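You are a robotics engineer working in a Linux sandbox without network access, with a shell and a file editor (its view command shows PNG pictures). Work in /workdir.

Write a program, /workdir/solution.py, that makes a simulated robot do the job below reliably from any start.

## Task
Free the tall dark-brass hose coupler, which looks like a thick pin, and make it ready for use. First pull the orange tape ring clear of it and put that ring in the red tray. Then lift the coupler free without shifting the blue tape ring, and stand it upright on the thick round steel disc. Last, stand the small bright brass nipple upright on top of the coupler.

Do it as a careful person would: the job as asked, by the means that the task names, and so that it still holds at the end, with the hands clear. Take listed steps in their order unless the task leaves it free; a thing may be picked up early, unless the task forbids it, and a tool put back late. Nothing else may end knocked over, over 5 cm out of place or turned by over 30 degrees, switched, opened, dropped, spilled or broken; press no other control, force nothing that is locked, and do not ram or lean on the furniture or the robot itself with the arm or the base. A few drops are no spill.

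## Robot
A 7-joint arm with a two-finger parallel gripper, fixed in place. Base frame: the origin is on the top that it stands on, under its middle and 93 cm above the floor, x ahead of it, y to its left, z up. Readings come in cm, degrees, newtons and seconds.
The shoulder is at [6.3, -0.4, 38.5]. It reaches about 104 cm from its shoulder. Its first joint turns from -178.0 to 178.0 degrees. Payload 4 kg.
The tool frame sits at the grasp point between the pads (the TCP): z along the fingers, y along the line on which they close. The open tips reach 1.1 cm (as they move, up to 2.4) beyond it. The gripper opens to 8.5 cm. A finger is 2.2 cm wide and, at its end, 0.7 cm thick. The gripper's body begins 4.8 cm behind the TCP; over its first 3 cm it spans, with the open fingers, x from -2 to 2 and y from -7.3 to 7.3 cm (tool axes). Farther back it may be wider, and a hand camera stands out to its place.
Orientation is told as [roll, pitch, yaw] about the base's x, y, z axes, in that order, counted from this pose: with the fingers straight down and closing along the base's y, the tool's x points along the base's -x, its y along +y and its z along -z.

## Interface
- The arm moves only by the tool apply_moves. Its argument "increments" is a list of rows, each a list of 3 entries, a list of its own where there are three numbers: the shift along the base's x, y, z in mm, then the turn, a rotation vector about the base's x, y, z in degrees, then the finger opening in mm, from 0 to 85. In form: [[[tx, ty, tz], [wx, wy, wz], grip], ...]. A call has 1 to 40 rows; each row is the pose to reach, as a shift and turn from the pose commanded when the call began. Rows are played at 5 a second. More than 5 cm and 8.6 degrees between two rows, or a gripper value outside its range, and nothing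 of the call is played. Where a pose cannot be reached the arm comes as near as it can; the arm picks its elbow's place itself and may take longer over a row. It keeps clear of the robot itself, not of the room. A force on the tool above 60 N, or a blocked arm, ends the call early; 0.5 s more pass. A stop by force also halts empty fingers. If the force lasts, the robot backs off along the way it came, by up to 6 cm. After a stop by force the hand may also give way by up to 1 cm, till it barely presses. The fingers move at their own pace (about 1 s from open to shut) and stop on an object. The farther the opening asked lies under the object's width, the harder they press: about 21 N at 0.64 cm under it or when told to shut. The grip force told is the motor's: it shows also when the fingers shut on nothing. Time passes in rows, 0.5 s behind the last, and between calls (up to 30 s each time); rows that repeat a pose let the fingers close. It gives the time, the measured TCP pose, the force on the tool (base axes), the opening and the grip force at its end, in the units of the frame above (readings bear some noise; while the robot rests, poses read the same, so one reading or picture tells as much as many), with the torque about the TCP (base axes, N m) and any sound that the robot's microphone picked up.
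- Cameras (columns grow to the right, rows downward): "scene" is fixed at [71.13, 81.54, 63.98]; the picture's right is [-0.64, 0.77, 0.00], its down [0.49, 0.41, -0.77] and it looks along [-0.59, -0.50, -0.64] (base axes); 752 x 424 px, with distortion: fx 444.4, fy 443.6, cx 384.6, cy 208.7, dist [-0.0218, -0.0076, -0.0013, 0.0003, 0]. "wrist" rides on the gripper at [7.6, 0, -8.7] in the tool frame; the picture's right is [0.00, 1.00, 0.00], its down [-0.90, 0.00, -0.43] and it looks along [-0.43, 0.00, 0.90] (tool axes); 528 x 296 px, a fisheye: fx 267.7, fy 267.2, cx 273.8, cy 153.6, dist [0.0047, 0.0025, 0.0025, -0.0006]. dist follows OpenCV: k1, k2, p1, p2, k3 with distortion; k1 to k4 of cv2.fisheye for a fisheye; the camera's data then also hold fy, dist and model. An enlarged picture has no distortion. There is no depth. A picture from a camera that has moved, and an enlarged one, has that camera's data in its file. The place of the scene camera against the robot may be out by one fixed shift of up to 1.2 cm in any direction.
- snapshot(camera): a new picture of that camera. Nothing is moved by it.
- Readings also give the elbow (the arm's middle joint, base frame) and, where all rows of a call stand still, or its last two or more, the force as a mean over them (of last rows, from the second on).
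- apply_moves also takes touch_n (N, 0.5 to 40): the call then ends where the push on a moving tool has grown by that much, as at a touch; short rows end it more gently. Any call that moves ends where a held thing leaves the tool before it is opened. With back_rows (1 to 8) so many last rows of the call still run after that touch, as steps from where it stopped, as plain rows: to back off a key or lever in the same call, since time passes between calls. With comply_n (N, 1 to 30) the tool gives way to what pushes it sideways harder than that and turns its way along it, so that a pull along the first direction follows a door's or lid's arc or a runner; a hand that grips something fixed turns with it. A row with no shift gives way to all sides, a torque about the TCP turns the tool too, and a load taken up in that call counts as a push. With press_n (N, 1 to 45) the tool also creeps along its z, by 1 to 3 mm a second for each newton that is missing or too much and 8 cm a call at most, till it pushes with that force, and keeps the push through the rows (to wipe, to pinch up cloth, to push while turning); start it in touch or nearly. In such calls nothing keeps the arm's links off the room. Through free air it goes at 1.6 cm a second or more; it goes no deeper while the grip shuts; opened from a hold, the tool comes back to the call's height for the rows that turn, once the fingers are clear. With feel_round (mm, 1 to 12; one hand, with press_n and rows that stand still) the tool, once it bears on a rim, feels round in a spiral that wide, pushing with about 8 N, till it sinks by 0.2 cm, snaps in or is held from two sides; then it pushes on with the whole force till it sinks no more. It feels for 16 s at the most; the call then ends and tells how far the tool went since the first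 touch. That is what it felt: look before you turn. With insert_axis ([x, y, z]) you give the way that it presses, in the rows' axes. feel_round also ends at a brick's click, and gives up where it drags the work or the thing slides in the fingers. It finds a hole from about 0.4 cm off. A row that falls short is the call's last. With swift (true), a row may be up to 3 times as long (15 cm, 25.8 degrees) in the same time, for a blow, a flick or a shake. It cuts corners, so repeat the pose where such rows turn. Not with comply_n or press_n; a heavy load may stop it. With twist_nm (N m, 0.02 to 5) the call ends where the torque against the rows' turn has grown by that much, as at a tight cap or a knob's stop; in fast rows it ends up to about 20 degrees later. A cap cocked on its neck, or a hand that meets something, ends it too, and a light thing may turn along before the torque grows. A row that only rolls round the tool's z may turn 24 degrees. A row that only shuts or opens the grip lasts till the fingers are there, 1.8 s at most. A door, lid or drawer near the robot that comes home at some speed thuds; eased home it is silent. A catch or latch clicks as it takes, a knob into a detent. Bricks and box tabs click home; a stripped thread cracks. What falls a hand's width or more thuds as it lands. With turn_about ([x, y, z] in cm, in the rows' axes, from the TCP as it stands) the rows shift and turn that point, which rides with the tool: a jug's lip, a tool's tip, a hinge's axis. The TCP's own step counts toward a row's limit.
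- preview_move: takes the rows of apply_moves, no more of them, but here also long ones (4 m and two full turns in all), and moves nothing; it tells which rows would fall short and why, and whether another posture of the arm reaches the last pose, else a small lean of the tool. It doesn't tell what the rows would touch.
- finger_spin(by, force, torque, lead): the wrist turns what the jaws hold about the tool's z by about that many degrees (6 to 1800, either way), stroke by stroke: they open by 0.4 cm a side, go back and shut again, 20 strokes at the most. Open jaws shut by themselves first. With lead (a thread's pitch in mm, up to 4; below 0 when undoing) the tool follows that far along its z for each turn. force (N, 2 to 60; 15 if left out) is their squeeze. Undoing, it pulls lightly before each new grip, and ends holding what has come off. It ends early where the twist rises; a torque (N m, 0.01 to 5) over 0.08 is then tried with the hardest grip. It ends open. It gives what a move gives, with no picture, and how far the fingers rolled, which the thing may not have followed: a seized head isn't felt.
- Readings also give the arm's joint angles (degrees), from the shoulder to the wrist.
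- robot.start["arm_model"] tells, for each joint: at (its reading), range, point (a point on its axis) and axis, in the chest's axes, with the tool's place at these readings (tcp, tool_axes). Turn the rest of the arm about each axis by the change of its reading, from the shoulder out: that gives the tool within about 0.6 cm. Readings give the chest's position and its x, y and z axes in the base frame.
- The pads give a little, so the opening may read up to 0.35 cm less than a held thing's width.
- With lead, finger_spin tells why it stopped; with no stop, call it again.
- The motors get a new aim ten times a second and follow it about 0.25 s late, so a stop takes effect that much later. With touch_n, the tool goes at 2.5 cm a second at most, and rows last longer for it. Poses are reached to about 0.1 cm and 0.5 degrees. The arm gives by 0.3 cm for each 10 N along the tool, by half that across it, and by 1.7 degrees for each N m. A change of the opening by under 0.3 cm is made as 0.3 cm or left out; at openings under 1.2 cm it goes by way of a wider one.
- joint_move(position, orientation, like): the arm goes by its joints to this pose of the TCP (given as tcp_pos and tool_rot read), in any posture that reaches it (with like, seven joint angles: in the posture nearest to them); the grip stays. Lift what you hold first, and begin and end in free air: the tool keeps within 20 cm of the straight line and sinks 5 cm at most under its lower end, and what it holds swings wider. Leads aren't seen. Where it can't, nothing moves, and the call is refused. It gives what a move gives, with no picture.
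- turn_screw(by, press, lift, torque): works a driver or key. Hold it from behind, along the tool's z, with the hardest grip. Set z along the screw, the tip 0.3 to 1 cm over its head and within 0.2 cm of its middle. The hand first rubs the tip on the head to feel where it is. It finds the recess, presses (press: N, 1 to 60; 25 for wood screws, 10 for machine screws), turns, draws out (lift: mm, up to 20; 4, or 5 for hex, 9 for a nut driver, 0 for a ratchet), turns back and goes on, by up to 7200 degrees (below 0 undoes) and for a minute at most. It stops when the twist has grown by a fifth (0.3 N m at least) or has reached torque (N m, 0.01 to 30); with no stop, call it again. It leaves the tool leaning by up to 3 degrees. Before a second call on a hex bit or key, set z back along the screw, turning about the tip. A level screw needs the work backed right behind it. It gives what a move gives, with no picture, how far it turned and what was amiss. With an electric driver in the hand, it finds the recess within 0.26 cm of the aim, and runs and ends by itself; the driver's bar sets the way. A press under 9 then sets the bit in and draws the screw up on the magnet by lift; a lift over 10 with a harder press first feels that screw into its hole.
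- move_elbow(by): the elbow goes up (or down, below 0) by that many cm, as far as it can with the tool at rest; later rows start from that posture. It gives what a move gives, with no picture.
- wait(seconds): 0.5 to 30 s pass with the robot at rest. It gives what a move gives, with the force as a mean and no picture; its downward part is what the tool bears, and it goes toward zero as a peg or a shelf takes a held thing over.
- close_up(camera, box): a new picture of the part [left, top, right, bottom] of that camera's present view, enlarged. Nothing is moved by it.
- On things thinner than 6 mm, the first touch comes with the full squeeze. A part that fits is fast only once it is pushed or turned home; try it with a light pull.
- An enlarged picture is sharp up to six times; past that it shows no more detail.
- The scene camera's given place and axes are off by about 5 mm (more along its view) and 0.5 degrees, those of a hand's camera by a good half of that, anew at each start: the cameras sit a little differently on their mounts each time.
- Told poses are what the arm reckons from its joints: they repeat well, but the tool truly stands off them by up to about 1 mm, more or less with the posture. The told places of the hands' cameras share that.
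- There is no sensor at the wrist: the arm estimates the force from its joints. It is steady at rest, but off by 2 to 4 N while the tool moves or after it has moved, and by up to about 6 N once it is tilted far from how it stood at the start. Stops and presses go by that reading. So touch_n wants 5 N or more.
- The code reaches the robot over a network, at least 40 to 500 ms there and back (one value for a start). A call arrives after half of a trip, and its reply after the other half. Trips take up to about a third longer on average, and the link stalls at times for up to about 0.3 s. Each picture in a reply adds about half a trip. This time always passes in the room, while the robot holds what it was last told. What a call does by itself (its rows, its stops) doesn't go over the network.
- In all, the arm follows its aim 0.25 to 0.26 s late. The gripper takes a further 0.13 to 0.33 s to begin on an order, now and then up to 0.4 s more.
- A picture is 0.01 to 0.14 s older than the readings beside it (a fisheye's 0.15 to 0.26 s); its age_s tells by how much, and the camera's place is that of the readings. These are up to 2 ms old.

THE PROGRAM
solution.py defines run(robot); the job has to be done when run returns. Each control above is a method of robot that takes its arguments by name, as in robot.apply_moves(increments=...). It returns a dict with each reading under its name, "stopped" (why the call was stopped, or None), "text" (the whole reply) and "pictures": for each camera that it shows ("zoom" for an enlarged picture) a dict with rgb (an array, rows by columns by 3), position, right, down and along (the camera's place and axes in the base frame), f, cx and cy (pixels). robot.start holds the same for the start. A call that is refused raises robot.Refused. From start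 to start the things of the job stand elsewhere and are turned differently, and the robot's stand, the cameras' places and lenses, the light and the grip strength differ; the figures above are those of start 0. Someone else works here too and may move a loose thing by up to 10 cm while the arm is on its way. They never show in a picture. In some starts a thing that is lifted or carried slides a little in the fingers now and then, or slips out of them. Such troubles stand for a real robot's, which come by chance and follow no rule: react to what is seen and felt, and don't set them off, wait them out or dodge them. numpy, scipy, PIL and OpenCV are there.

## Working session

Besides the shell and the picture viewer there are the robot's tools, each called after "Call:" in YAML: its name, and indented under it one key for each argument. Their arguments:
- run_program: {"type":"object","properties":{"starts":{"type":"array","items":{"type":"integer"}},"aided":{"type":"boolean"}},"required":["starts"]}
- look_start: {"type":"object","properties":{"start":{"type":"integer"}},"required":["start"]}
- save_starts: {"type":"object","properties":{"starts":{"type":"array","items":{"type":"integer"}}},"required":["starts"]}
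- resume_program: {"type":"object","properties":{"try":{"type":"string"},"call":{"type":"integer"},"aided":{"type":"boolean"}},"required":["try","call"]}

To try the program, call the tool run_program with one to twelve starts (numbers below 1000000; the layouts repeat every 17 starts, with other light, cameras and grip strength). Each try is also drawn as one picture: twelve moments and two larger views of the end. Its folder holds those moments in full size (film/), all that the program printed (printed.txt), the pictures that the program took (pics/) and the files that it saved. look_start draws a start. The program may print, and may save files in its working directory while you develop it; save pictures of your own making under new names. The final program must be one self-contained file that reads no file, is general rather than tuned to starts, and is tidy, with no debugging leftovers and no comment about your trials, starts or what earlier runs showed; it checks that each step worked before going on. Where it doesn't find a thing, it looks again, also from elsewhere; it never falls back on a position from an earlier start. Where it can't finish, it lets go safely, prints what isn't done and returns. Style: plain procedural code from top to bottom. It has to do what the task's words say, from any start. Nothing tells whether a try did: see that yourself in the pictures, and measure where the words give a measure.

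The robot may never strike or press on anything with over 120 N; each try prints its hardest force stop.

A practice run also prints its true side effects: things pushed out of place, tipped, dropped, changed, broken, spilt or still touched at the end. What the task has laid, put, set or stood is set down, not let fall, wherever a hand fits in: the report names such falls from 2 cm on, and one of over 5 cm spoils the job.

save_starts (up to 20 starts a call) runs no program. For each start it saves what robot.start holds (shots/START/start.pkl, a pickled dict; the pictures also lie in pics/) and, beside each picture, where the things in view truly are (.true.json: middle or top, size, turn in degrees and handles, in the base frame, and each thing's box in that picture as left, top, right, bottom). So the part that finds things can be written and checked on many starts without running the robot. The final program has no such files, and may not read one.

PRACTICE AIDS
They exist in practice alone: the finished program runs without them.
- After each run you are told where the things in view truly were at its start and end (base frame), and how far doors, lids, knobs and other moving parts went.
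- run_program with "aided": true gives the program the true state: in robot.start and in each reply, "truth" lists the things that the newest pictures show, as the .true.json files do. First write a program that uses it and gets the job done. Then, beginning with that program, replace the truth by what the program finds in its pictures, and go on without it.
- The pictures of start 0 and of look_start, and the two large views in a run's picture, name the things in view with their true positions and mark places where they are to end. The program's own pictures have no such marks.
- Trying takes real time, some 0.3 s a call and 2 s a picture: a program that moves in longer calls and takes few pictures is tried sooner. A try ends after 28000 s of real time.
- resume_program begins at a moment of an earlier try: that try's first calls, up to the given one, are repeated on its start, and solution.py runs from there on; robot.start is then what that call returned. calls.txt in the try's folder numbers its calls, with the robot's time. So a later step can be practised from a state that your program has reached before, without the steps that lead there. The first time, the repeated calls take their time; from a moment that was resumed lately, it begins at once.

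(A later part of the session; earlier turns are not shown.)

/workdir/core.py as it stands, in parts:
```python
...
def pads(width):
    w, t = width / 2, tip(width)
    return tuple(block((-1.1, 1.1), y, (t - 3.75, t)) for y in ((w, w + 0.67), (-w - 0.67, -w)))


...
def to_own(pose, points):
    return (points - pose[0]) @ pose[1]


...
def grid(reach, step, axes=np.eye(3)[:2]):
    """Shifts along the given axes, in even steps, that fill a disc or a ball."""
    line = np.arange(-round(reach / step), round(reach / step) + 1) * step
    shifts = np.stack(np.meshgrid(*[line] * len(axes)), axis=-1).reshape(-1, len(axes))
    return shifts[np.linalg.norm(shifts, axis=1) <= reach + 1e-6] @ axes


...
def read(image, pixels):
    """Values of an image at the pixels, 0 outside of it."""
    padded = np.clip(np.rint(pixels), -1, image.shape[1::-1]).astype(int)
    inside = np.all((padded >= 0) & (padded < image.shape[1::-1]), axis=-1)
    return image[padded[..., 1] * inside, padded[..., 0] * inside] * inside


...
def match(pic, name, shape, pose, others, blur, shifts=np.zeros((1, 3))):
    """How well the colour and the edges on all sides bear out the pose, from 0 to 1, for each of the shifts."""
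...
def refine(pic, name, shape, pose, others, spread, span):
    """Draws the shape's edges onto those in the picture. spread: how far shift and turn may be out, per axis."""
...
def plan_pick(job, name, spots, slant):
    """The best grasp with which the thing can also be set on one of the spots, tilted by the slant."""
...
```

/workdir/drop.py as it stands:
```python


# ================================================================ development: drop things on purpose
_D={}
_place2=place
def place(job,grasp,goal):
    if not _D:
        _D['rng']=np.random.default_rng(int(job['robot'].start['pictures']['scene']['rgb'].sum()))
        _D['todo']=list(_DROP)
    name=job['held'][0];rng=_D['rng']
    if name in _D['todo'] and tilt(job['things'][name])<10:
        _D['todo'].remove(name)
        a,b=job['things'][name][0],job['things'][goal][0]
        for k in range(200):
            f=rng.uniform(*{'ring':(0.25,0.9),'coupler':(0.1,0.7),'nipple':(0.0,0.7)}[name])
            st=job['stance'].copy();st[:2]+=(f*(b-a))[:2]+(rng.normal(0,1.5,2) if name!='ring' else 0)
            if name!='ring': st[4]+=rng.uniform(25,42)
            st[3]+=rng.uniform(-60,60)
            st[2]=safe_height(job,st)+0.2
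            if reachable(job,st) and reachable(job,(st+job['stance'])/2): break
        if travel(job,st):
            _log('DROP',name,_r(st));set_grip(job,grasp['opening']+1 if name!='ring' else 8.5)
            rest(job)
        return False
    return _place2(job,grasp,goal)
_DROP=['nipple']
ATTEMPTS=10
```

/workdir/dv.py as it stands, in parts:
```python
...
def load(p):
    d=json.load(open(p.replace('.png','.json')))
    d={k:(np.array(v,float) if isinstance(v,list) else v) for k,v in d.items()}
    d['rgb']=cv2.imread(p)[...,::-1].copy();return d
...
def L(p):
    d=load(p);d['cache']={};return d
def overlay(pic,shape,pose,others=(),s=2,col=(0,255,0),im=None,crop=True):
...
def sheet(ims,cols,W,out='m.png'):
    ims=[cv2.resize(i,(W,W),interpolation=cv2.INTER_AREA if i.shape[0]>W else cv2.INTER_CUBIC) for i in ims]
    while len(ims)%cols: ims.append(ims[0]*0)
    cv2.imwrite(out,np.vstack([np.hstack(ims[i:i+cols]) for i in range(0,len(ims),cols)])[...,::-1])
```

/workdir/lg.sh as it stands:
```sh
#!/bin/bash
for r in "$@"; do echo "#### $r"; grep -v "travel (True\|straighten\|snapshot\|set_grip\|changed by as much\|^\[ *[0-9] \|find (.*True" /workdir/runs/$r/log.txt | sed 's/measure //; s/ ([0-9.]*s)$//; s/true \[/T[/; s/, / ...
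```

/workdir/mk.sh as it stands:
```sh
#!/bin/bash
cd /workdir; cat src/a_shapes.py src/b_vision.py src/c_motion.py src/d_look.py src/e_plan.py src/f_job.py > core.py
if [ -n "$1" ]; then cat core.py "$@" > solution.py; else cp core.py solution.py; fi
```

Call:
resume_program:
  try: "013_start10"
  call: 98
  aided: true

```text
start 10: the program ran to its end; ended at 252 s after 93 calls; force stops 0; side effects: none; picture: runs/016_start10/film.png
truly, at the start (base frame, cm): nineteen millimetre orange insulating tape middle [19.8, 55.2, 4.2], turned -45.0 degrees; red sorting tray middle [2.8, 55.2, 2.1], turned -45.0 degrees; hose coupler middle [19.8, 55.2, 3.8], turned -45.0 degrees; steel flange middle [31.5, 68.2, 1.7], turned -45.0 degrees; hose nipple middle [49.0, 75.0, 1.5], turned 108.0 degrees; thirty millimetre blue insulating tape middle [19.8, 55.2, 1.8], turned -45.0 degrees
truly, at the end (base frame, cm): nineteen millimetre orange insulating tape middle [2.7, 55.2, 1.7], turned -35.0 degrees; red sorting tray middle [2.8, 55.2, 2.1], turned -45.0 degrees; hose coupler middle [31.5, 68.3, 6.6], turned -51.0 degrees; steel flange middle [31.5, 68.2, 1.7], turned -45.0 degrees; hose nipple middle [31.5, 68.3, 11.6], turned 122.0 degrees; thirty millimetre blue insulating tape middle [19.8, 55.2, 1.8], turned -45.0 degrees; battery pack middle [-8.1, 32.9, 4.6], turned 45.0 degrees; battery holder middle [-8.1, 32.9, 1.0], turned 45.0 degrees; repair mat middle [16.3, 63.6, 0.2], turned -43.0 degrees; strap buckle middle [22.1, 67.6, 1.0], turned -35.0 degrees; spot lamp switch middle [-30.7, 57.5, 37.8], turned to 50.0 degrees (shut 0.0, open 50.0); black cable middle [3.2, 79.8, 0.5]; battery charger middle [-29.0, 43.1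, 3.0], turned 45.0 degrees; first bench drawer middle [10.9, 56.3, -14.0], slid to 0.0 (shut 0.0, open 39.7); moisture meter middle [-21.7, 23.1, 1.2], turned 135.0 degrees
truly, parts that move: first bench drawer slides from 0 (shut) to 397 (open) mm: 0 at the start, 0 to 0 on the way, 0 at the end; second bench drawer slides from 0 (shut) to 397 (open) mm: 0 at the start, 0 to 0 on the way, 0 at the end; spot lamp switch turns from 0 (shut) to 50 (open) degrees: 50 at the start, 50 to 50 on the way, 50 at the end; third bench drawer slides from 0 (shut) to 397 (open) mm: 0 at the start, 0 to 0 on the way, 0 at the end; heater mode dial turns from 0 (shut) to 120 (open) degrees: 0 at the start, 0 to 0 on the way, 0 at the end
```

```bash
cd /workdir && grep "plan_pick\|STOP\|transfer\|lower\|travel\|in hand\|nipple q" runs/016_start10/log.txt | sed 's/measure //; s/true \[/T[/; s/, /,/g; s/=\{10,\}/==/; s/ ([0-9.]*s)$//'| cut -c1-160 | tail -22; sed -i "s/^_DROP=.*/_DROP=['ring','coupler']/; s/^ATTEMPTS=.*/ATTEMPTS=12/" drop.py; ./mk.sh harness.py drop.py
```

```text
[ 18  143.1] scene nipple q=0.80 OK  [52.36,84.46,0.15] tilt 0 err [-0.34,0.56,0.15] T[52.7,83.9,1.5] tilt 0
[ 32  164.6] travel (True,[22.7,42.5,20.0,69.4,24.8],'j',[68.0,26.0,-0.0,127.0,-14.0,2.0,15.0])
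[ 43  172.8] travel (True,[28.7,63.2,20.0,70.3,25.2],'j',[75.0,45.0,9.0,85.0,-15.0,26.0,12.0])
[ 52  181.4] travel (True,[29.4,62.6,20.0,69.9,24.8],'j',[74.0,45.0,8.0,85.0,-15.0,26.0,13.0])
[ 57  186.6] travel (True,[47.0,74.5,20.0,61.4,35.1],'j',[65.0,64.0,11.0,47.0,-16.0,34.0,8.0])
[ 60  187.7] wrist nipple q=0.81 OK  [52.61,83.96,0.0] tilt 0 err [-0.09,0.06,0.0] T[52.7,83.9,1.5] tilt 0
[ 61  187.7] plan_pick ('nipple',1,0,{'width': 1.4,'depth': 1.0,'aside': 0.0,'stance': [52.0,82.8,3.1,61.2,65.0],'lean': 65.0})
[ 64  198.2] travel (True,[49.8,78.9,5.2,61.5,64.9],'j',[54.0,86.0,-16.0,55.0,-3.0,-25.0,20.0])
[ 66  199.5] wrist nipple q=0.76 OK  [52.68,83.97,0.0] tilt 0 err [-0.02,0.07,0.0] T[52.7,83.9,1.5] tilt 0
[ 70  221.7] travel (True,[29.8,63.8,14.5,69.8,44.9],'j',[62.0,52.0,-12.0,103.0,-16.0,-21.0,23.0])
[ 73  222.9] in hand nipple q=0.66 shift [-0.02,0.03,-0.07] tilt 20.3 err [0.01,-0.08,-0.0] T[30.1,64.5,12.6] tilt 20
[ 74  226.5] travel (True,[31.0,67.0,14.0,69.8,65.5],'j',[59.0,65.0,-15.0,106.0,-2.0,-55.0,16.0])
[ 75  228.8]    STOP stopped in row 9: the force on the tool changed by as much as was asked; the commanded pose now lies on the row's line,as far along as the 
[ 75  228.8] lower (True,'dz',0.14)
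[ 79  234.7] wrist nipple q=0.75 OK  [31.51,68.3,10.09] tilt 0 err [0.01,-0.0,-0.01] T[31.5,68.3,11.6] tilt 0
[ 79  234.7] transfer (('nipple','coupler'),True,'done',['coupler','nipple','ring'],'==')
[ 81  238.5] travel (True,[25.7,52.5,20.0,69.9,44.7],'j',[58.0,38.0,-15.0,126.0,-13.0,-29.0,18.0])
[ 85  239.6] wrist nipple q=0.74 OK  [31.48,68.36,10.06] tilt 0 err [-0.02,0.06,-0.04] T[31.5,68.3,11.6] tilt 0
[ 88  244.9] travel (True,[3.0,49.1,20.0,93.4,25.0],'j',[96.0,29.0,4.0,121.0,-24.0,5.0,24.0])
```

Call:
run_program:
  starts: [0,1,3,6,7,8]
  aided: true

```text
start 0: the program ran to its end; ended at 294 s after 181 calls; force stops 0; side effects: none; picture: runs/017_start0/film.png
truly, at the start (base frame, cm): nineteen millimetre orange insulating tape middle [16.3, 51.6, 4.2], turned -45.0 degrees; red sorting tray middle [-0.7, 51.6, 2.1], turned -45.0 degrees; hose coupler middle [16.3, 51.6, 3.8], turned -45.0 degrees; steel flange middle [27.9, 64.7, 1.7], turned -45.0 degrees; hose nipple middle [35.0, 69.1, 1.5], turned -99.0 degrees; thirty millimetre blue insulating tape middle [16.3, 51.6, 1.8], turned -45.0 degrees
truly, at the end (base frame, cm): nineteen millimetre orange insulating tape middle [-0.7, 51.6, 1.7], turned -42.0 degrees; red sorting tray middle [-0.7, 51.6, 2.1], turned -45.0 degrees; hose coupler middle [28.0, 64.8, 6.6], turned 101.0 degrees; steel flange middle [27.9, 64.7, 1.7], turned -45.0 degrees; hose nipple middle [28.0, 64.8, 11.6], turned -94.0 degrees; thirty millimetre blue insulating tape middle [16.3, 51.6, 1.8], turned -45.0 degrees; battery pack middle [-11.7, 29.3, 4.6], turned 45.0 degrees; battery holder middle [-11.7, 29.3, 1.0], turned 45.0 degrees; repair mat middle [12.7, 60.1, 0.2], turned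 -43.0 degrees; strap buckle middle [18.5, 64.1, 1.0], turned -35.0 degrees; spot lamp switch middle [-34.2, 54.0, 37.8], turned to 50.0 degrees (shut 0.0, open 50.0); black cable middle [-0.3, 76.2, 0.5]; battery charger middle [-32.5, 39.6, 3.0], turned 45.0 degrees; first bench drawer middle [7.4, 52.7, -14.0], slid to 0.0 (shut 0.0, open 39.7); moisture meter middle [-25.2, 19.6, 1.2], turned 135.0 degrees
truly, parts that move: first bench drawer slides from 0 (shut) to 397 (open) mm: 0 at the start, 0 to 0 on the way, 0 at the end; second bench drawer slides from 0 (shut) to 397 (open) mm: 0 at the start, 0 to 0 on the way, 0 at the end; spot lamp switch turns from 0 (shut) to 50 (open) degrees: 50 at the start, 50 to 50 on the way, 50 at the end; third bench drawer slides from 0 (shut) to 397 (open) mm: 0 at the start, 0 to 0 on the way, 0 at the end

start 1: the program ran to its end; ended at 270 s after 191 calls; force stops 0; side effects: none; picture: runs/017_start1/film.png
truly, at the start (base frame, cm): nineteen millimetre orange insulating tape middle [23.3, 58.7, 4.2], turned -45.0 degrees; red sorting tray middle [6.3, 58.7, 2.1], turned -45.0 degrees; hose coupler middle [23.3, 58.7, 3.8], turned -45.0 degrees; steel flange middle [35.0, 71.8, 1.7], turned -45.0 degrees; hose nipple middle [43.0, 77.2, 1.5], turned -63.0 degrees; thirty millimetre blue insulating tape middle [23.3, 58.7, 1.8], turned -45.0 degrees; battery pack middle [-4.6, 36.4, 4.6], turned 45.0 degrees; paper tape middle [-43.3, 44.7, 48.1], turned 45.0 degrees; battery charger middle [-25.5, 46.7, 3.0], turned 45.0 degrees; battery holder middle [-4.6, 36.4, 1.0], turned 45.0 degrees; battery charger plug middle [-41.5, 51.3, 13.0], turned 45.0 degrees; moisture meter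 switch middle [-15.3, 24.3, 3.2], turned to -0.0 degrees (shut 0.0, open 50.0); moisture meter middle [-18.1, 26.6, 1.2], turned 135.0 degrees; battery charger cord middle [-36.8, 51.5, 2.6]; scale tare button middle [-34.1, 28.4, 3.9], slid to -0.0 (shut 0.0, open 0.3)
truly, at the end (base frame, cm): nineteen millimetre orange insulating tape middle [6.4, 58.7, 1.7], turned -43.0 degrees; red sorting tray middle [6.4, 58.7, 2.1], turned -45.0 degrees; hose coupler middle [35.0, 71.9, 6.6], turned -42.0 degrees; steel flange middle [35.0, 71.8, 1.7], turned -45.0 degrees; hose nipple middle [35.1, 72.0, 11.6], turned -60.0 degrees; thirty millimetre blue insulating tape middle [23.3, 58.7, 1.8], turned -45.0 degrees; battery pack middle [-4.6, 36.4, 4.6], turned 45.0 degrees; battery holder middle [-4.6, 36.4, 1.0], turned 45.0 degrees; repair mat middle [19.8, 67.2, 0.2], turned -43.0 degrees; spot lamp switch middle [-27.2, 61.1, 37.8], turned to 50.0 degrees (shut 0.0, open 50.0); moisture meter switch middle [-15.3, 24.3, 3.2], turned to -0.0 degrees (shut 0.0, open 50.0); battery charger middle [-25.5, 46.7, 3.0], turned 45.0 degrees; strap buckle middle [25.6, 71.2, 1.0], turned -35.0 degrees; moisture meter middle [-18.1, 26.6, 1.2], turned 135.0 degrees; first bench drawer middle [14.4, 59.8, -14.0], slid to 0.0 (shut 0.0, open 39.7); black cable middle [6.7, 83.3, 0.5]
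truly, parts that move: moisture meter switch turns from 0 (shut) to 50 (open) degrees: -0 at the start, -0 to -0 on the way, -0 at the end; scale tare button slides from 0 (shut) to 3 (open) mm: -0 at the start, -0 to -0 on the way, -0 at the end; first bench drawer slides from 0 (shut) to 397 (open) mm: 0 at the start, 0 to 0 on the way, 0 at the end; second bench drawer slides from 0 (shut) to 397 (open) mm: 0 at the start, 0 to 0 on the way, 0 at the end; spot lamp switch turns from 0 (shut) to 50 (open) degrees: 50 at the start, 50 to 50 on the way, 50 at the end

start 3: the program ran to its end; ended at 667 s after 353 calls; force stops 0; side effects: none; picture: runs/017_start3/film.png
truly, at the start (base frame, cm): nineteen millimetre orange insulating tape middle [19.8, 55.2, 4.2], turned -45.0 degrees; red sorting tray middle [2.8, 55.2, 2.1], turned -45.0 degrees; hose coupler middle [19.8, 55.2, 3.8], turned -45.0 degrees; steel flange middle [31.4, 68.2, 1.7], turned -45.0 degrees; hose nipple middle [46.7, 77.0, 1.5], turned 118.0 degrees; thirty millimetre blue insulating tape middle [19.8, 55.2, 1.8], turned -45.0 degrees
truly, at the end (base frame, cm): nineteen millimetre orange insulating tape middle [2.6, 55.2, 1.7], turned 151.0 degrees; red sorting tray middle [2.7, 55.1, 2.1], turned -45.0 degrees; hose coupler middle [31.5, 68.3, 6.6], turned 44.0 degrees; steel flange middle [31.4, 68.3, 1.7], turned -45.0 degrees; hose nipple middle [31.5, 68.5, 11.6], turned 122.0 degrees; thirty millimetre blue insulating tape middle [19.2, 54.9, 1.8], turned -42.0 degrees; battery pack middle [-8.1, 32.9, 4.6], turned 45.0 degrees; battery holder middle [-8.1, 32.9, 1.0], turned 45.0 degrees; repair mat middle [16.2, 63.7, 0.2], turned -43.0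 degrees; strap buckle middle [22.1, 67.7, 1.0], turned -35.0 degrees; black cable middle [3.2, 79.8, 0.5]; battery charger middle [-29.0, 43.1, 3.0], turned 45.0 degrees; first bench drawer middle [10.9, 56.3, -14.0], slid to 0.0 (shut 0.0, open 39.7); moisture meter middle [-21.7, 23.1, 1.2], turned 135.0 degrees
truly, parts that move: first bench drawer slides from 0 (shut) to 397 (open) mm: 0 at the start, 0 to 0 on the way, 0 at the end; second bench drawer slides from 0 (shut) to 397 (open) mm: 0 at the start, 0 to 0 on the way, 0 at the end; moisture meter switch turns from 0 (shut) to 50 (open) degrees: -0 at the start, -0 to -0 on the way, -0 at the end; third bench drawer slides from 0 (shut) to 397 (open) mm: 0 at the start, 0 to 0 on the way, 0 at the end

start 6: the program ran to its end; ended at 328 s after 178 calls; force stops 0; side effects: none; picture: runs/017_start6/film.png
truly, at the start (base frame, cm): nineteen millimetre orange insulating tape middle [19.8, 55.2, 4.2], turned -45.0 degrees; red sorting tray middle [2.8, 55.2, 2.1], turned -45.0 degrees; hose coupler middle [19.8, 55.2, 3.8], turned -45.0 degrees; steel flange middle [31.4, 68.2, 1.7], turned -45.0 degrees; hose nipple middle [40.7, 73.0, 1.5], turned -44.0 degrees; thirty millimetre blue insulating tape middle [19.8, 55.2, 1.8], turned -45.0 degrees; battery pack middle [-8.1, 32.9, 4.6], turned 45.0 degrees; battery holder middle [-8.1, 32.9, 1.0], turned 45.0 degrees; repair mat middle [16.2, 63.6, 0.2], turned -43.0 degrees; strap buckle middle [22.0, 67.6, 1.0], turned -35.0 degrees
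truly, at the end (base frame, cm): nineteen millimetre orange insulating tape middle [2.7, 55.1, 1.7], turned -79.0 degrees; red sorting tray middle [2.8, 55.2, 2.1], turned -45.0 degrees; hose coupler middle [31.5, 68.3, 6.6], turned -7.0 degrees; steel flange middle [31.4, 68.2, 1.7], turned -45.0 degrees; hose nipple middle [31.5, 68.2, 11.6], turned -43.0 degrees; thirty millimetre blue insulating tape middle [19.8, 55.2, 1.8], turned -45.0 degrees; battery pack middle [-8.1, 32.9, 4.6], turned 45.0 degrees; battery holder middle [-8.1, 32.9, 1.0], turned 45.0 degrees; repair mat middle [16.2, 63.6, 0.2], turned -43.0 degrees; strap buckle middle [22.0, 67.6, 1.0], turned -35.0 degrees; spot lamp switch middle [-30.7, 57.5, 37.8], turned to 50.0 degrees (shut 0.0, open 50.0); black cable middle [3.2, 79.8, 0.5]; battery charger middle [-29.0, 43.1, 3.0], turned 45.0 degrees; blue screwdriver middle [7.5, 46.9, -14.0], turned 143.0 degrees; first bench drawer middle [10.9, 56.3, -14.0], slid to 0.0 (shut 0.0, open 39.7); moisture meter middle [-21.7, 23.1, 1.2], turned 135.0 degrees
truly, parts that move: first bench drawer slides from 0 (shut) to 397 (open) mm: 0 at the start, 0 to 0 on the way, 0 at the end; second bench drawer slides from 0 (shut) to 397 (open) mm: 0 at the start, 0 to 0 on the way, 0 at the end; moisture meter switch turns from 0 (shut) to 50 (open) degrees: -0 at the start, -0 to -0 on the way, -0 at the end; spot lamp switch turns from 0 (shut) to 50 (open) degrees: 50 at the start, 50 to 50 on the way, 50 at the end

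start 7: the program ran to its end; ended at 616 s after 278 calls; force stops 0; side effects: none; picture: runs/017_start7/film.png
truly, at the start (base frame, cm): nineteen millimetre orange insulating tape middle [19.8, 55.2, 4.2], turned -45.0 degrees; red sorting tray middle [2.8, 55.2, 2.1], turned -45.0 degrees; hose coupler middle [19.8, 55.2, 3.8], turned -45.0 degrees; steel flange middle [31.4, 68.2, 1.7], turned -45.0 degrees; hose nipple middle [44.7, 74.8, 1.5], turned -90.0 degrees; thirty millimetre blue insulating tape middle [19.8, 55.2, 1.8], turned -45.0 degrees; battery pack middle [-8.1, 32.9, 4.6], turned 45.0 degrees; battery holder middle [-8.1, 32.9, 1.0], turned 45.0 degrees; spot lamp switch middle [-30.7, 57.5, 37.8], turned to 50.0 degrees (shut 0.0, open 50.0); repair mat middle [16.2, 63.6, 0.2], turned -43.0 degrees; battery charger middle [-29.0, 43.1, 3.0], turned 45.0 degrees; moisture meter switch middle [-18.8, 20.8, 3.2], turned to -0.0 degrees (shut 0.0, open 50.0); strap buckle middle [22.0, 67.6, 1.0], turned -35.0 degrees; moisture meter middle [-21.7, 23.1, 1.2], turned 135.0 degrees
truly, at the end (base frame, cm): nineteen millimetre orange insulating tape middle [2.8, 55.2, 1.7], turned 21.0 degrees; red sorting tray middle [2.8, 55.2, 2.1], turned -45.0 degrees; hose coupler middle [31.4, 68.2, 6.6], turned -20.0 degrees; steel flange middle [31.4, 68.3, 1.7], turned -45.0 degrees; hose nipple middle [31.5, 68.2, 11.6], turned -164.0 degrees; thirty millimetre blue insulating tape middle [19.8, 55.2, 1.8], turned -45.0 degrees; battery pack middle [-8.1, 32.9, 4.6], turned 45.0 degrees; battery holder middle [-8.1, 32.9, 1.0], turned 45.0 degrees; repair mat middle [16.2, 63.6, 0.2], turned -43.0 degrees; strap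 buckle middle [22.0, 67.6, 1.0], turned -35.0 degrees; spot lamp switch middle [-30.7, 57.5, 37.8], turned to 50.0 degrees (shut 0.0, open 50.0); black cable middle [3.2, 79.8, 0.5]; battery charger middle [-29.0, 43.1, 3.0], turned 45.0 degrees; first bench drawer middle [10.9, 56.3, -14.0], slid to 0.0 (shut 0.0, open 39.7); moisture meter middle [-21.7, 23.1, 1.2], turned 135.0 degrees
truly, parts that move: spot lamp switch turns from 0 (shut) to 50 (open) degrees: 50 at the start, 50 to 50 on the way, 50 at the end; moisture meter switch turns from 0 (shut) to 50 (open) degrees: -0 at the start, -0 to -0 on the way, -0 at the end; first bench drawer slides from 0 (shut) to 397 (open) mm: 0 at the start, 0 to 0 on the way, 0 at the end; second bench drawer slides from 0 (shut) to 397 (open) mm: 0 at the start, 0 to 0 on the way, 0 at the end; third bench drawer slides from 0 (shut) to 397 (open) mm: 0 at the start, 0 to 0 on the way, 0 at the end

start 8: the program ran to its end; ended at 558 s after 309 calls; force stops 0; side effects: none; picture: runs/017_start8/film.png
truly, at the start (base frame, cm): nineteen millimetre orange insulating tape middle [19.8, 55.2, 4.2], turned -45.0 degrees; red sorting tray middle [2.8, 55.2, 2.1], turned -45.0 degrees; hose coupler middle [19.8, 55.2, 3.8], turned -45.0 degrees; steel flange middle [31.4, 68.2, 1.7], turned -45.0 degrees; hose nipple middle [43.9, 74.1, 1.5], turned 102.0 degrees; thirty millimetre blue insulating tape middle [19.8, 55.2, 1.8], turned -45.0 degrees; repair mat middle [16.2, 63.6, 0.2], turned -43.0 degrees; strap buckle middle [22.0, 67.6, 1.0], turned -35.0 degrees; battery pack middle [-8.1, 32.9, 4.6], turned 45.0 degrees; battery holder middle [-8.1, 32.9, 1.0], turned 45.0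 degrees; first bench drawer middle [10.9, 56.3, -14.0], slid to 0.0 (shut 0.0, open 39.7); black cable middle [3.2, 79.8, 0.5]
truly, at the end (base frame, cm): nineteen millimetre orange insulating tape middle [2.8, 55.2, 1.7], turned -43.0 degrees; red sorting tray middle [2.8, 55.2, 2.1], turned -45.0 degrees; hose coupler middle [31.5, 68.5, 6.6], turned 161.0 degrees; steel flange middle [31.4, 68.3, 1.7], turned -45.0 degrees; hose nipple middle [45.0, 86.5, 1.5], turned 119.0 degrees; thirty millimetre blue insulating tape middle [18.1, 51.5, 1.8], turned -65.0 degrees; tape dispenser middle [32.2, 88.3, 3.6], turned 23.0 degrees; clamp jaw middle [53.1, 97.3, 0.8], turned -40.0 degrees; right-hand work glove middle [67.5, 99.8, 28.5]; torch middle [19.4, 94.3, 2.3], turned 24.0 degrees; strap buckle middle [22.0, 67.6, 1.0], turned -35.0 degrees; fan heater middle [71.0, 103.3, 13.9], turned 45.0 degrees; cable tie packet middle [45.9, 109.6, 0.7], turned 27.0 degrees; repair mat middle [16.2, 63.6, 0.2], turned -43.0 degrees; left-hand work glove middle [75.7, 106.3, 28.5]; suction lifter middle [29.3, 116.3, 3.1], turned 35.0 degrees
truly, parts that move: first bench drawer slides from 0 (shut) to 397 (open) mm: 0 at the start, 0 to 0 on the way, 0 at the end; second bench drawer slides from 0 (shut) to 397 (open) mm: 0 at the start, 0 to 0 on the way, 0 at the end; moisture meter switch turns from 0 (shut) to 50 (open) degrees: -0 at the start, -0 to -0 on the way, -0 at the end; third bench drawer slides from 0 (shut) to 397 (open) mm: 0 at the start, 0 to 0 on the way, 0 at the end
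Not done: the nipple is not set down on the coupler.
```

```bash
cd /workdir && cat > lc.sh <<'EOF'
#!/bin/bash
for r in "$@"; do echo "#### $r"; grep "plan_pick\|STOP\|transfer\|lower (F\|DROP\|travel (F\|pick (.*False\|find (.*False\|place (.*False\|Trace\|Error\| OK .*tilt \([1-9][0-9]\+\|[5-9]\)\b" /workdir/runs/$r/log.txt | grep -v "changed by as much\|plan_pick.*None" | sed "s/measure //; s/true \[/T[/; s/, /,/g; s/=\{10,\}//; s/ ([0-9.]*s)$//; s/'//g; s/the commanded pose is now the measured one//; s/width: /w/; s/depth: /d/; s/aside: /a/; s/stance: //; s/stopped in //; s/plan_pick/pp/; s/done,//; s/^\[ *\([0-9]*\) *[0-9.]*\]/\1/"| cut -c1-${W:-120}; done
EOF
chmod +x lc.sh; ./lc.sh 017_start8 017_start3
```

```text
#### 017_start8
30 pp (ring,1,0,{w6.4,d1.0,a0.0,[19.7,55.1,6.8,76.6,0.0],lean: 0.0})
38 DROP ring [12.03,55.4,8.32,74.99,0.3]
43 transfer ((ring,tray),True,[],)
58 wrist ring q=0.93 OK  [11.44,54.99,3.44] tilt 43 err [-0.07,-0.02,1.13] T[12.1,55.3,3.0] tilt 43
60 pp (ring,1,0,{w6.4,d1.0,a0.0,[12.8,55.7,5.4,25.6,-25.0],lean: 18.3})
65 wrist ring q=0.91 OK  [12.35,55.45,3.09] tilt 43 err [0.83,0.43,0.78] T[12.1,55.3,3.0] tilt 43
77 transfer ((ring,tray),True,[ring],)
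89 pp (coupler,1,0,{w2.4,d1.0,a0.0,[19.5,54.4,9.1,76.6,35.0],lean: 35.0})
97 DROP coupler [22.8,55.06,13.02,103.08,66.61]
102 transfer ((coupler,disc),True,[ring],)
118 wrist coupler q=0.88 OK  [22.83,61.51,2.78] tilt 90 err [-0.17,-0.07,1.08] T[22.6,58.1,1.7] tilt 90
126 pp (coupler,1,0,{w3.0,d1.0,a0.7,[22.3,57.7,4.3,241.6,-40.0],lean: 49.9})
132 pick (coupler,False)
132 transfer ((coupler,disc),True,[ring],)
144 wrist coupler q=0.89 OK  [22.84,61.54,2.77] tilt 90 err [-0.15,-0.04,1.08] T[22.6,58.1,1.7] tilt 90
145 pp (coupler,1,0,{w3.0,d1.0,a0.7,[22.4,57.9,4.3,-96.6,-32.0],lean: 58.0})
151 wrist coupler q=0.87 OK  [22.97,60.69,2.27] tilt 90 err [-0.02,-0.89,0.56] T[22.6,58.1,1.7] tilt 90
164 transfer ((coupler,disc),True,[coupler,ring],)
175 pp (nipple,1,0,{w1.4,d1.0,a0.0,[43.5,73.3,4.7,63.3,35.0],lean: 35.0})
180 pick (nipple,False)
180 transfer ((nipple,coupler),True,[coupler,ring],)
193 pp (nipple,1,0,{w1.4,d1.0,a0.0,[43.3,81.9,4.6,65.8,40.0],lean: 40.0})
203 pick (nipple,False)
203 transfer ((nipple,coupler),True,[coupler,ring],)
214 pp (nipple,1,0,{w1.4,d1.0,a0.0,[43.4,82.3,4.6,65.9,45.0],lean: 45.0})
224 pick (nipple,False)
224 transfer ((nipple,coupler),True,[coupler,ring],)
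235 pp (nipple,1,0,{w1.4,d1.0,a0.0,[43.7,83.1,4.6,65.9,45.0],lean: 45.0})
245 pick (nipple,False)
245 transfer ((nipple,coupler),True,[coupler,ring],)
256 pp (nipple,1,0,{w1.4,d1.0,a0.0,[43.9,83.6,4.5,66.0,50.0],lean: 50.0})
266 pick (nipple,False)
266 transfer ((nipple,coupler),True,[coupler,ring],)
277 pp (nipple,1,0,{w1.4,d1.0,a0.0,[44.0,84.2,4.5,66.0,50.0],lean: 50.0})
287 pick (nipple,False)
287 transfer ((nipple,coupler),True,[coupler,ring],)
298 pp (nipple,1,0,{w1.4,d1.0,a0.0,[44.2,84.6,4.5,66.0,50.0],lean: 50.0})
308 pick (nipple,False)
308 transfer ((nipple,coupler),True,[coupler,ring],)
#### 017_start3
28 pp (ring,1,0,{w6.4,d1.0,a0.0,[19.7,55.2,5.7,76.4,0.0],lean: 0.0})
36 DROP ring [8.97,55.24,7.77,40.8,-0.3]
41 transfer ((ring,tray),True,[],)
53 wrist ring q=0.68 OK  [13.22,56.98,3.42] tilt 97 err [0.37,0.27,-0.0] T[12.0,56.3,3.3] tilt 90
57 pp (ring,1,0,{w6.4,d0.6,a-0.7,[10.8,55.8,4.4,25.6,60.0],lean: -37.1})
62 wrist ring q=0.90 OK  [12.91,56.75,3.33] tilt 90 err [0.06,0.03,0.03] T[12.0,56.3,3.3] tilt 90
65    STOP row 2: the held thing left the tool;  [10.6,55.62,8.68] 4.92 [1.4,2.0,-0.4] []
65 travel (False,[10.6,55.6,8.7,25.5,60.0],j,[105.0,70.0,-14.0,95.0,-90.0,-73.0,18.0])
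65 place (tray,False)
68 transfer ((ring,tray),True,[],)
80 wrist ring q=0.97 OK  [12.34,56.68,3.29] tilt 90 err [-0.02,0.08,-0.01] T[11.5,56.2,3.3] tilt 90
82 pp (ring,1,0,{w6.4,d1.0,a-0.7,[10.0,55.6,4.3,24.8,50.0],lean: -39.9})
87 wrist ring q=0.84 OK  [12.44,56.68,3.33] tilt 90 err [0.07,0.08,0.02] T[11.5,56.2,3.3] tilt 90
91    STOP row 9: the held thing left the tool;  [4.7,56.87,9.45] 5.25 [1.5,0.4,0.3] []
91 travel (False,[4.7,56.9,9.4,216.4,1.9],j,[73.0,61.0,-34.0,77.0,35.0,53.0,102.0])
91 place (tray,False)
94 transfer ((ring,tray),True,[],)
106 wrist ring q=0.91 OK  [-0.34,57.18,0.76] tilt 0 err [-0.04,0.08,0.01] T[-0.3,57.1,1.7] tilt 180
107 pp (ring,1,0,{w0.9,d1.0,a0.0,[2.4,57.5,3.7,96.6,0.0],lean: -0.0})
112 wrist ring q=0.89 OK  [-0.33,57.19,0.72] tilt 0 err [-0.03,0.09,-0.03] T[-0.3,57.1,1.7] tilt 180
124 wrist ring q=0.91 OK  [2.65,55.23,0.72] tilt 0 err [0.05,0.03,-0.03] T[2.6,55.2,1.7] tilt 180
124 transfer ((ring,tray),True,[ring],)
136 pp (coupler,1,0,{w2.4,d1.0,a0.0,[19.6,54.5,8.0,76.4,35.0],lean: 35.0})
144 DROP coupler [25.04,61.81,11.15,25.93,71.71]
149 transfer ((coupler,disc),True,[ring],)
164 wrist coupler q=0.86 OK  [28.2,60.9,1.46] tilt 88 err [-0.04,0.06,-0.12] T[25.4,58.8,1.7] tilt 90
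165 pp (coupler,1,0,{w3.0,d1.0,a0.7,[25.5,59.0,3.1,215.7,-20.0],lean: 68.1})
171 wrist coupler q=0.83 OK  [28.33,60.79,1.62] tilt 90 err [0.08,-0.05,-0.1] T[25.4,58.8,1.7] tilt 90
175    STOP row 5: the held thing left the tool;  [29.64,63.7,8.58] 1.8 [0.1,3.8,1.0] []
175 travel (False,[29.6,63.7,8.6,69.8,44.8],j,[40.0,72.0,-48.0,101.0,-38.0,-42.0,70.0])
175 place (disc,False)
178 transfer ((coupler,disc),True,[ring],)
194 wrist coupler q=0.89 OK  [29.82,63.93,4.46] tilt 90 err [-0.03,0.1,-0.01] T[30.8,67.2,4.5] tilt 90
195 pp (coupler,3,90,{w3.0,d1.0,a0.0,[30.8,67.3,5.9,74.2,2.0],lean: 2.0})
200 wrist coupler q=0.74 OK  [29.81,63.88,4.44] tilt 90 err [-0.03,0.05,-0.08] T[30.8,67.2,4.5] tilt 90
203    STOP row 6: the held thing left the tool;  [24.11,65.37,7.08] 1.85 [0.5,-0.2,2.0] []
203 travel (False,[24.1,65.4,7.1,77.8,2.5],j,[58.0,78.0,-54.0,50.0,-123.0,-69.0,159.0])
203 lower (False,dz,3.98)
206 transfer ((coupler,disc),False,[ring],)
218 wrist coupler q=0.83 OK  [23.97,64.51,2.28] tilt 96 err [0.01,0.11,-0.02] T[24.7,67.8,1.9] tilt 97
220 pp (coupler,3,96,{w7.0,d1.0,a-0.7,[24.1,68.1,2.5,167.8,0.0],lean: 0.0})
225 wrist coupler q=0.90 OK  [23.96,64.36,2.31] tilt 97 err [-0.01,-0.05,-0.01] T[24.7,67.8,1.9] tilt 97
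232 transfer ((coupler,disc),False,[ring],)
242 wrist coupler q=0.88 OK  [9.68,63.14,1.4] tilt 88 err [-0.01,0.13,-0.17] T[12.9,64.4,1.7] tilt 90
244 pp (coupler,1,0,{w3.0,d1.0,a0.7,[12.7,64.4,3.0,23.4,-18.0],lean: 69.9})
249 wrist coupler q=0.84 OK  [9.69,63.07,1.58] tilt 90 err [0.0,0.06,-0.13] T[12.9,64.4,1.7] tilt 90
252    STOP row 2: the held thing left the tool;  [12.72,64.45,6.57] 1.85 [-0.2,-1.0,1.1] []
252 travel (False,[12.7,64.4,6.6,23.6,-17.7],j,[78.0,77.0,2.0,36.0,-16.0,79.0,-49.0])
252 place (disc,False)
255 transfer ((coupler,disc),True,[ring],)
265 wrist coupler q=0.90 OK  [9.03,63.12,1.6] tilt 89 err [-0.01,0.08,-0.07] T[12.3,64.3,1.7] tilt 90
267 pp (coupler,1,0,{w3.0,d1.0,a0.7,[12.1,64.3,3.1,21.2,-20.0],lean: 69.4})
272 wrist coupler q=0.85 OK  [9.04,63.06,1.6] tilt 90 err [0.0,0.02,-0.1] T[12.3,64.3,1.7] tilt 90
275    STOP row 5: the held thing left the tool;  [15.28,64.08,8.04] 1.85 [-0.5,0.0,1.2] []
275 travel (False,[15.3,64.1,8.0,30.0,-8.4],j,[81.0,70.0,8.0,47.0,-14.0,69.0,-42.0])
275 place (disc,False)
278 transfer ((coupler,disc),True,[ring],)
288 wrist coupler q=0.88 OK  [11.1,62.6,1.64] tilt 90 err [-0.05,0.13,-0.03] T[14.3,64.0,1.7] tilt 90
294 pp (coupler,1,0,{w3.0,d1.0,a0.7,[14.1,64.1,3.2,25.9,-20.0],lean: 69.6})
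299 wrist coupler q=0.84 OK  [11.15,62.54,1.59] tilt 90 err [-0.0,0.07,-0.11] T[14.3,64.0,1.7] tilt 90
311 transfer ((coupler,disc),True,[coupler,ring],)
322 pp (nipple,1,0,{w1.4,d1.0,a0.0,[46.3,76.4,3.7,62.5,35.0],lean: 35.0})
339 transfer ((nipple,coupler),True,[coupler,nipple,ring],)
351 wrist ring q=0.98 OK  [2.6,55.23,0.75] tilt 0 err [0.0,0.03,0.0] T[2.6,55.2,1.7] tilt 180
```

```bash
cd /workdir && sed -n '1,24p' runs/017_start8/log.txt | sed 's/measure //; s/true \[/T[/; s/, /,/g; s/ ([0-9.]*s)$//' | cut -c1-140; grep -h calibrate runs/*/log.txt | sed 's/.*calibrate//; s/ ([0-9.]*s)$//' | sort | uniq -c | head -40; ls runs/017_start8/pics | head -8
```

```text
[  1    1.4] set_grip (8.5,8.52,0.2,[17.1,48.96,29.45,180.0,-0.0])
[  2    1.4] calibrate (np.False_,[0.0,0.0,0.0])
[  3    1.4] snapshot scene
[  4    1.4] scene tray q=0.64 OK  [1.12,54.75,0.15] tilt 0 err [-1.68,-0.45,-0.2] T[2.8,55.2,2.1] tilt 0
[  5    1.4] snapshot scene
[  6    1.4] scene ring q=0.72 OK  [18.56,54.78,3.3] tilt 0 err [-1.24,-0.42,0.05] T[19.8,55.2,4.2] tilt 0
[  7    1.4] snapshot scene
[  8    1.4] scene disc q=0.83 OK  [30.23,68.0,0.15] tilt 0 err [-1.17,-0.2,-0.15] T[31.4,68.2,1.7] tilt 0
[  9    1.4] snapshot scene
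[ 10    1.4] scene nipple q=0.74 OK  [42.86,73.87,0.15] tilt 0 err [-1.04,-0.23,0.15] T[43.9,74.1,1.5] tilt 0
[ 12   16.7] travel (True,[17.3,49.0,20.0,77.7,24.9],'j',[82.0,30.0,7.0,119.0,-35.0,8.0,36.0])
[ 14   18.0] snapshot wrist
[ 15   18.0] wrist ring q=0.88 OK  [19.74,55.12,4.48] tilt 0 err [-0.06,-0.08,1.23] T[19.8,55.2,4.2] tilt 0
[ 15   18.0] find ('ring',True)
[ 16   20.4] set_grip (8.5,8.52,0.0,[17.27,48.95,20.01,77.74,24.9])
[ 17   20.4] calibrate (np.False_,[0.0,0.0,0.0])
[ 19   27.6] travel (True,[1.7,48.8,20.0,95.4,25.0],'j',[91.0,29.0,-6.0,121.0,30.0,5.0,-28.0])
[ 21   28.9] snapshot wrist
[ 22   28.9] wrist tray q=0.74 OK  [2.66,55.26,0.97] tilt 0 err [-0.14,0.06,0.62] T[2.8,55.2,2.1] tilt 0
[ 22   28.9] find ('tray',True)
[ 24   33.4] travel (True,[18.3,49.3,20.1,76.8,25.2],'j',[70.0,31.0,-8.0,118.0,27.0,7.0,-25.0])
[ 26   34.7] snapshot wrist
[ 27   34.7] wrist ring q=0.90 OK  [19.7,55.13,4.5] tilt 0 err [-0.1,-0.07,1.25] T[19.8,55.2,4.2] tilt 0
[ 27   34.7] find ('ring',True)
      2  (np.False_, [0.0, 0.0, 0.0])
      2  (np.True_, [-0.03, 0.08, -0.31])
      3  (np.True_, [-0.08, -0.15, 0.33])
      2  (np.True_, [-0.1, 0.12, 0.14])
      2  (np.True_, [-0.13, -0.14, -0.16])
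      2  (np.True_, [-0.24, 0.13, 0.28])
      1  (np.True_, [0.07, -0.05, -0.41])
      2  (np.True_, [0.13, -0.05, 0.31])
      2  (np.True_, [0.13, 0.01, -0.25])
      2  (np.True_, [0.14, -0.1, -0.37])
      1  (np.True_, [0.14, -0.11, -0.37])
      2  (np.True_, [0.14, -0.25, 0.11])
      1  (np.True_, [0.21, -0.12, -0.08])
      1  (np.True_, [0.24, -0.39, 0.39])
      1  (np.True_, [0.25, -0.32, -0.0])
      4  (np.True_, [0.27, -0.36, 0.39])
      1  (np.True_, [0.32, 0.12, -0.21])
000_scene.json
000_scene.png
000_wrist.json
000_wrist.png
002_zoom.json
002_zoom.png
003_scene.json
003_scene.png
```

```bash
cd /workdir && cat dv.py | head -40; python - <<'EOF'
import cv2,numpy as np,glob,json
fs=['runs/017_start8/pics/002_zoom.png','runs/017_start8/pics/017_zoom.png','runs/017_start7/pics/002_zoom.png']
ims=[cv2.resize(cv2.imread(f),(480,480)) for f in fs]
cv2.imwrite('m.png',np.hstack(ims))
print(open('runs/017_start8/pics/002_zoom.json').read()[:600])
EOF
```

```text
import numpy as np, cv2, json, glob, pickle
from scipy.spatial.transform import Rotation as Rot
def load(p):
    d=json.load(open(p.replace('.png','.json')))
    d={k:(np.array(v,float) if isinstance(v,list) else v) for k,v in d.items()}
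    d['rgb']=cv2.imread(p)[...,::-1].copy();return d
def ray(pic,u,v):
    return pic['along']+pic['right']*(u-pic['cx'])/pic['f']+pic['down']*(v-pic['cy'])/pic['f']
def pj(pic,P):
    d=np.asarray(P)-pic['position'];z=d@pic['along']
    return np.stack([pic['cx']+pic['f']*(d@pic['right'])/z,pic['cy']+pic['f']*(d@pic['down'])/z],-1)
import core as K
def L(p):
    d=load(p);d['cache']={};return d
def overlay(pic,shape,pose,others=(),s=2,col=(0,255,0),im=None,crop=True):
    if im is None: im=cv2.resize((255*(pic['rgb']/255.)**0.75).astype(np.uint8),None,fx=s,fy=s,interpolation=cv2.INTER_CUBIC)
    P=K.visible(pic,shape,pose,others)[0];q=(K.project(pic,P)+.5)*s-.5
    for a in q:
        if abs(a).max()<1e4: cv2.circle(im,(int(a[0]*16),int(a[1]*16)),16,col,-1,cv2.LINE_AA,4)
    if crop:
        c=(q.min(0)+q.max(0))/2;r=int((q.max(0)-q.min(0)).max()*.58)
        return cv2.getRectSubPix(im,(2*r,2*r),tuple(map(float,c)))
    return im
def sheet(ims,cols,W,out='m.png'):
    ims=[cv2.resize(i,(W,W),interpolation=cv2.INTER_AREA if i.shape[0]>W else cv2.INTER_CUBIC) for i in ims]
    while len(ims)%cols: ims.append(ims[0]*0)
    cv2.imwrite(out,np.vstack([np.hstack(ims[i:i+cols]) for i in range(0,len(ims),cols)])[...,::-1])[ WARN:0@0.033] global loadsave.cpp:275 findDecoder imread_('runs/017_start8/pics/017_zoom.png'): can't open/read file: check file path/integrity
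Traceback (most recent call last):
  File "<stdin>", line 3, in <module>
cv2.error: OpenCV(4.12.0) /io/opencv/modules/imgproc/src/resize.cpp:4208: error: (-215:Assertion failed) !ssize.empty() in function 'resize'
```

View /workdir/m.png

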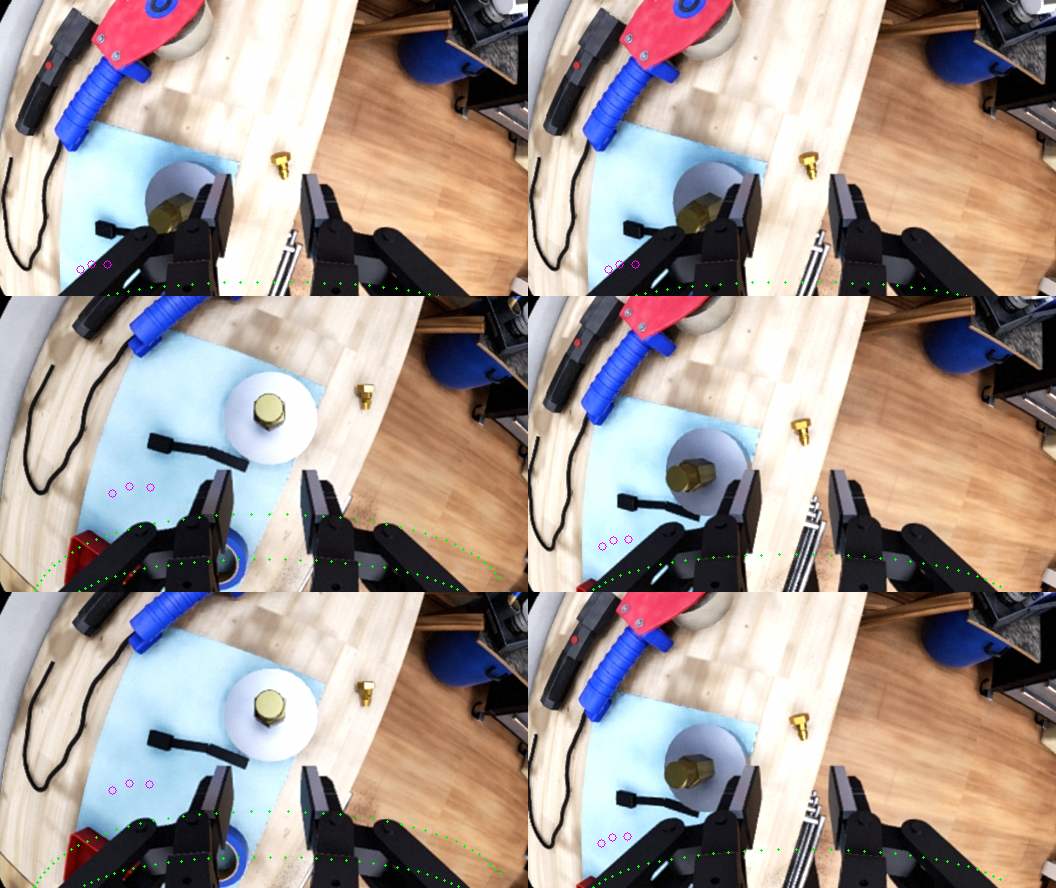

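```bash
cd /workdir && ls runs/017_start8/pics/*.png | head -14 | xargs -n1 basename | tr '\n' ' '; cat > cal.py <<'EOF'
from dv import *
import time,sys,os
K.colour_mask
def cal(pic,tool,width,R,verbose=False):
    position,axes=tool;shape=K.pads(width);shifts=K.grid(R,0.1,axes.T)
    sc=K.match(pic,'pads',shape,tool,[],0.05,shifts);best=shifts[sc.argmax()]
    pose,q=K.refine(pic,'pads',shape,(position+best,axes),[],[0.5]*3+[0.01]*3,0.1)
    far=np.linalg.norm(shifts-best,axis=1)>0.5
    return pose,q,K.to_own(tool,pose[0]).round(2),sc.max().round(2),sc[far].max().round(2)
def tool_of(pic,first):
    pass
ims=[]
for run in sorted(glob.glob('runs/01[2357]_start*')):
    f=run+'/pics/002_zoom.png'
    if not os.path.exists(f): continue
    pic=L(f);w=load(run+'/pics/000_wrist.png')
    y=w['right'];z=np.array([0,0,-1.]);x=np.cross(y,z);ax=np.column_stack([x,y,z])
    pos=w['position']-ax@[7.6,0,-8.7]
    t=time.time();r1=cal(pic,(pos,ax),8.51,1.0);t1=time.time();r=cal(pic,(pos,ax),8.51,1.8)
    print(run[5:],round(r1[1],2),r1[2],'|',round(r[1],2),*r[2:],round(t1-t,1),round(time.time()-t1,1))
    if run.endswith('017_start8') or run.endswith('017_start7'): ims.append(overlay(pic,K.pads(8.51),r[0],crop=False))
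sheet(ims,2,500)
EOF
OMP_NUM_THREADS=1 python cal.py
```

```text
000_scene.png 000_wrist.png 002_zoom.png 003_scene.png 004_zoom.png 005_scene.png 006_zoom.png 007_scene.png 008_zoom.png 009_scene.png 010_zoom.png 015_wrist.png 016_zoom.png 018_zoom.png 012_start102 0.59 [-0.17  0.12 -0.09] | 0.59 [-0.17  0.12 -0.09] 0.47 0.35 1.0 5.8
012_start103 0.65 [-0.11 -0.16 -0.2 ] | 0.65 [-0.11 -0.16 -0.2 ] 0.55 0.34 0.7 4.1
012_start104 0.64 [ 0.34 -0.08 -0.47] | 0.64 [ 0.34 -0.08 -0.47] 0.53 0.37 0.8 4.6
012_start105 0.45 [ 0.   -0.23  0.15] | 0.45 [ 0.   -0.23  0.15] 0.42 0.31 0.9 5.0
012_start106 0.55 [-0.11  0.02 -0.05] | 0.55 [-0.11  0.02 -0.05] 0.43 0.31 0.8 5.0
012_start107 0.61 [0.25 0.22 0.04] | 0.61 [0.25 0.22 0.04] 0.53 0.39 0.8 4.9
013_start10 0.45 [ 0.32 -0.42  0.22] | 0.45 [ 0.32 -0.42  0.22] 0.43 0.33 0.7 5.2
013_start2 0.58 [-0.14 -0.18 -0.22] | 0.58 [-0.14 -0.18 -0.22] 0.5 0.37 0.8 5.2
013_start4 0.58 [-0.16 -0.09  0.28] | 0.58 [-0.16 -0.09  0.28] 0.48 0.37 0.7 4.4
013_start5 0.57 [ 0.11 -0.2   0.07] | 0.57 [ 0.11 -0.2   0.07] 0.46 0.27 0.9 4.9
015_start10 0.45 [ 0.32 -0.42  0.22] | 0.45 [ 0.32 -0.42  0.22] 0.43 0.33 0.8 4.7
015_start4 0.58 [-0.16 -0.09  0.28] | 0.58 [-0.16 -0.09  0.28] 0.48 0.37 0.9 5.1
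015_start5 0.57 [ 0.11 -0.2   0.07] | 0.57 [ 0.11 -0.2   0.07] 0.46 0.27 0.9 5.1
017_start0 0.51 [-0.14  0.14  0.1 ] | 0.51 [-0.14  0.14  0.1 ] 0.42 0.31 0.8 5.2
017_start1 0.58 [ 0.06 -0.05  0.25] | 0.58 [ 0.06 -0.05  0.25] 0.48 0.38 0.9 4.3
017_start3 0.6 [ 0.15 -0.14 -0.42] | 0.6 [ 0.15 -0.14 -0.42] 0.42 0.34 0.7 4.6
017_start6 0.61 [-0.02 -0.04 -0.43] | 0.61 [-0.02 -0.04 -0.43] 0.44 0.38 0.8 4.9
017_start7 0.61 [ 0.24  0.08 -0.27] | 0.61 [ 0.24  0.08 -0.27] 0.56 0.36 0.8 5.0
017_start8 0.35 [ 0.05  0.18 -0.81] | 0.51 [ 0.4  -0.09 -1.13] 0.43 0.35 0.8 5.0
```

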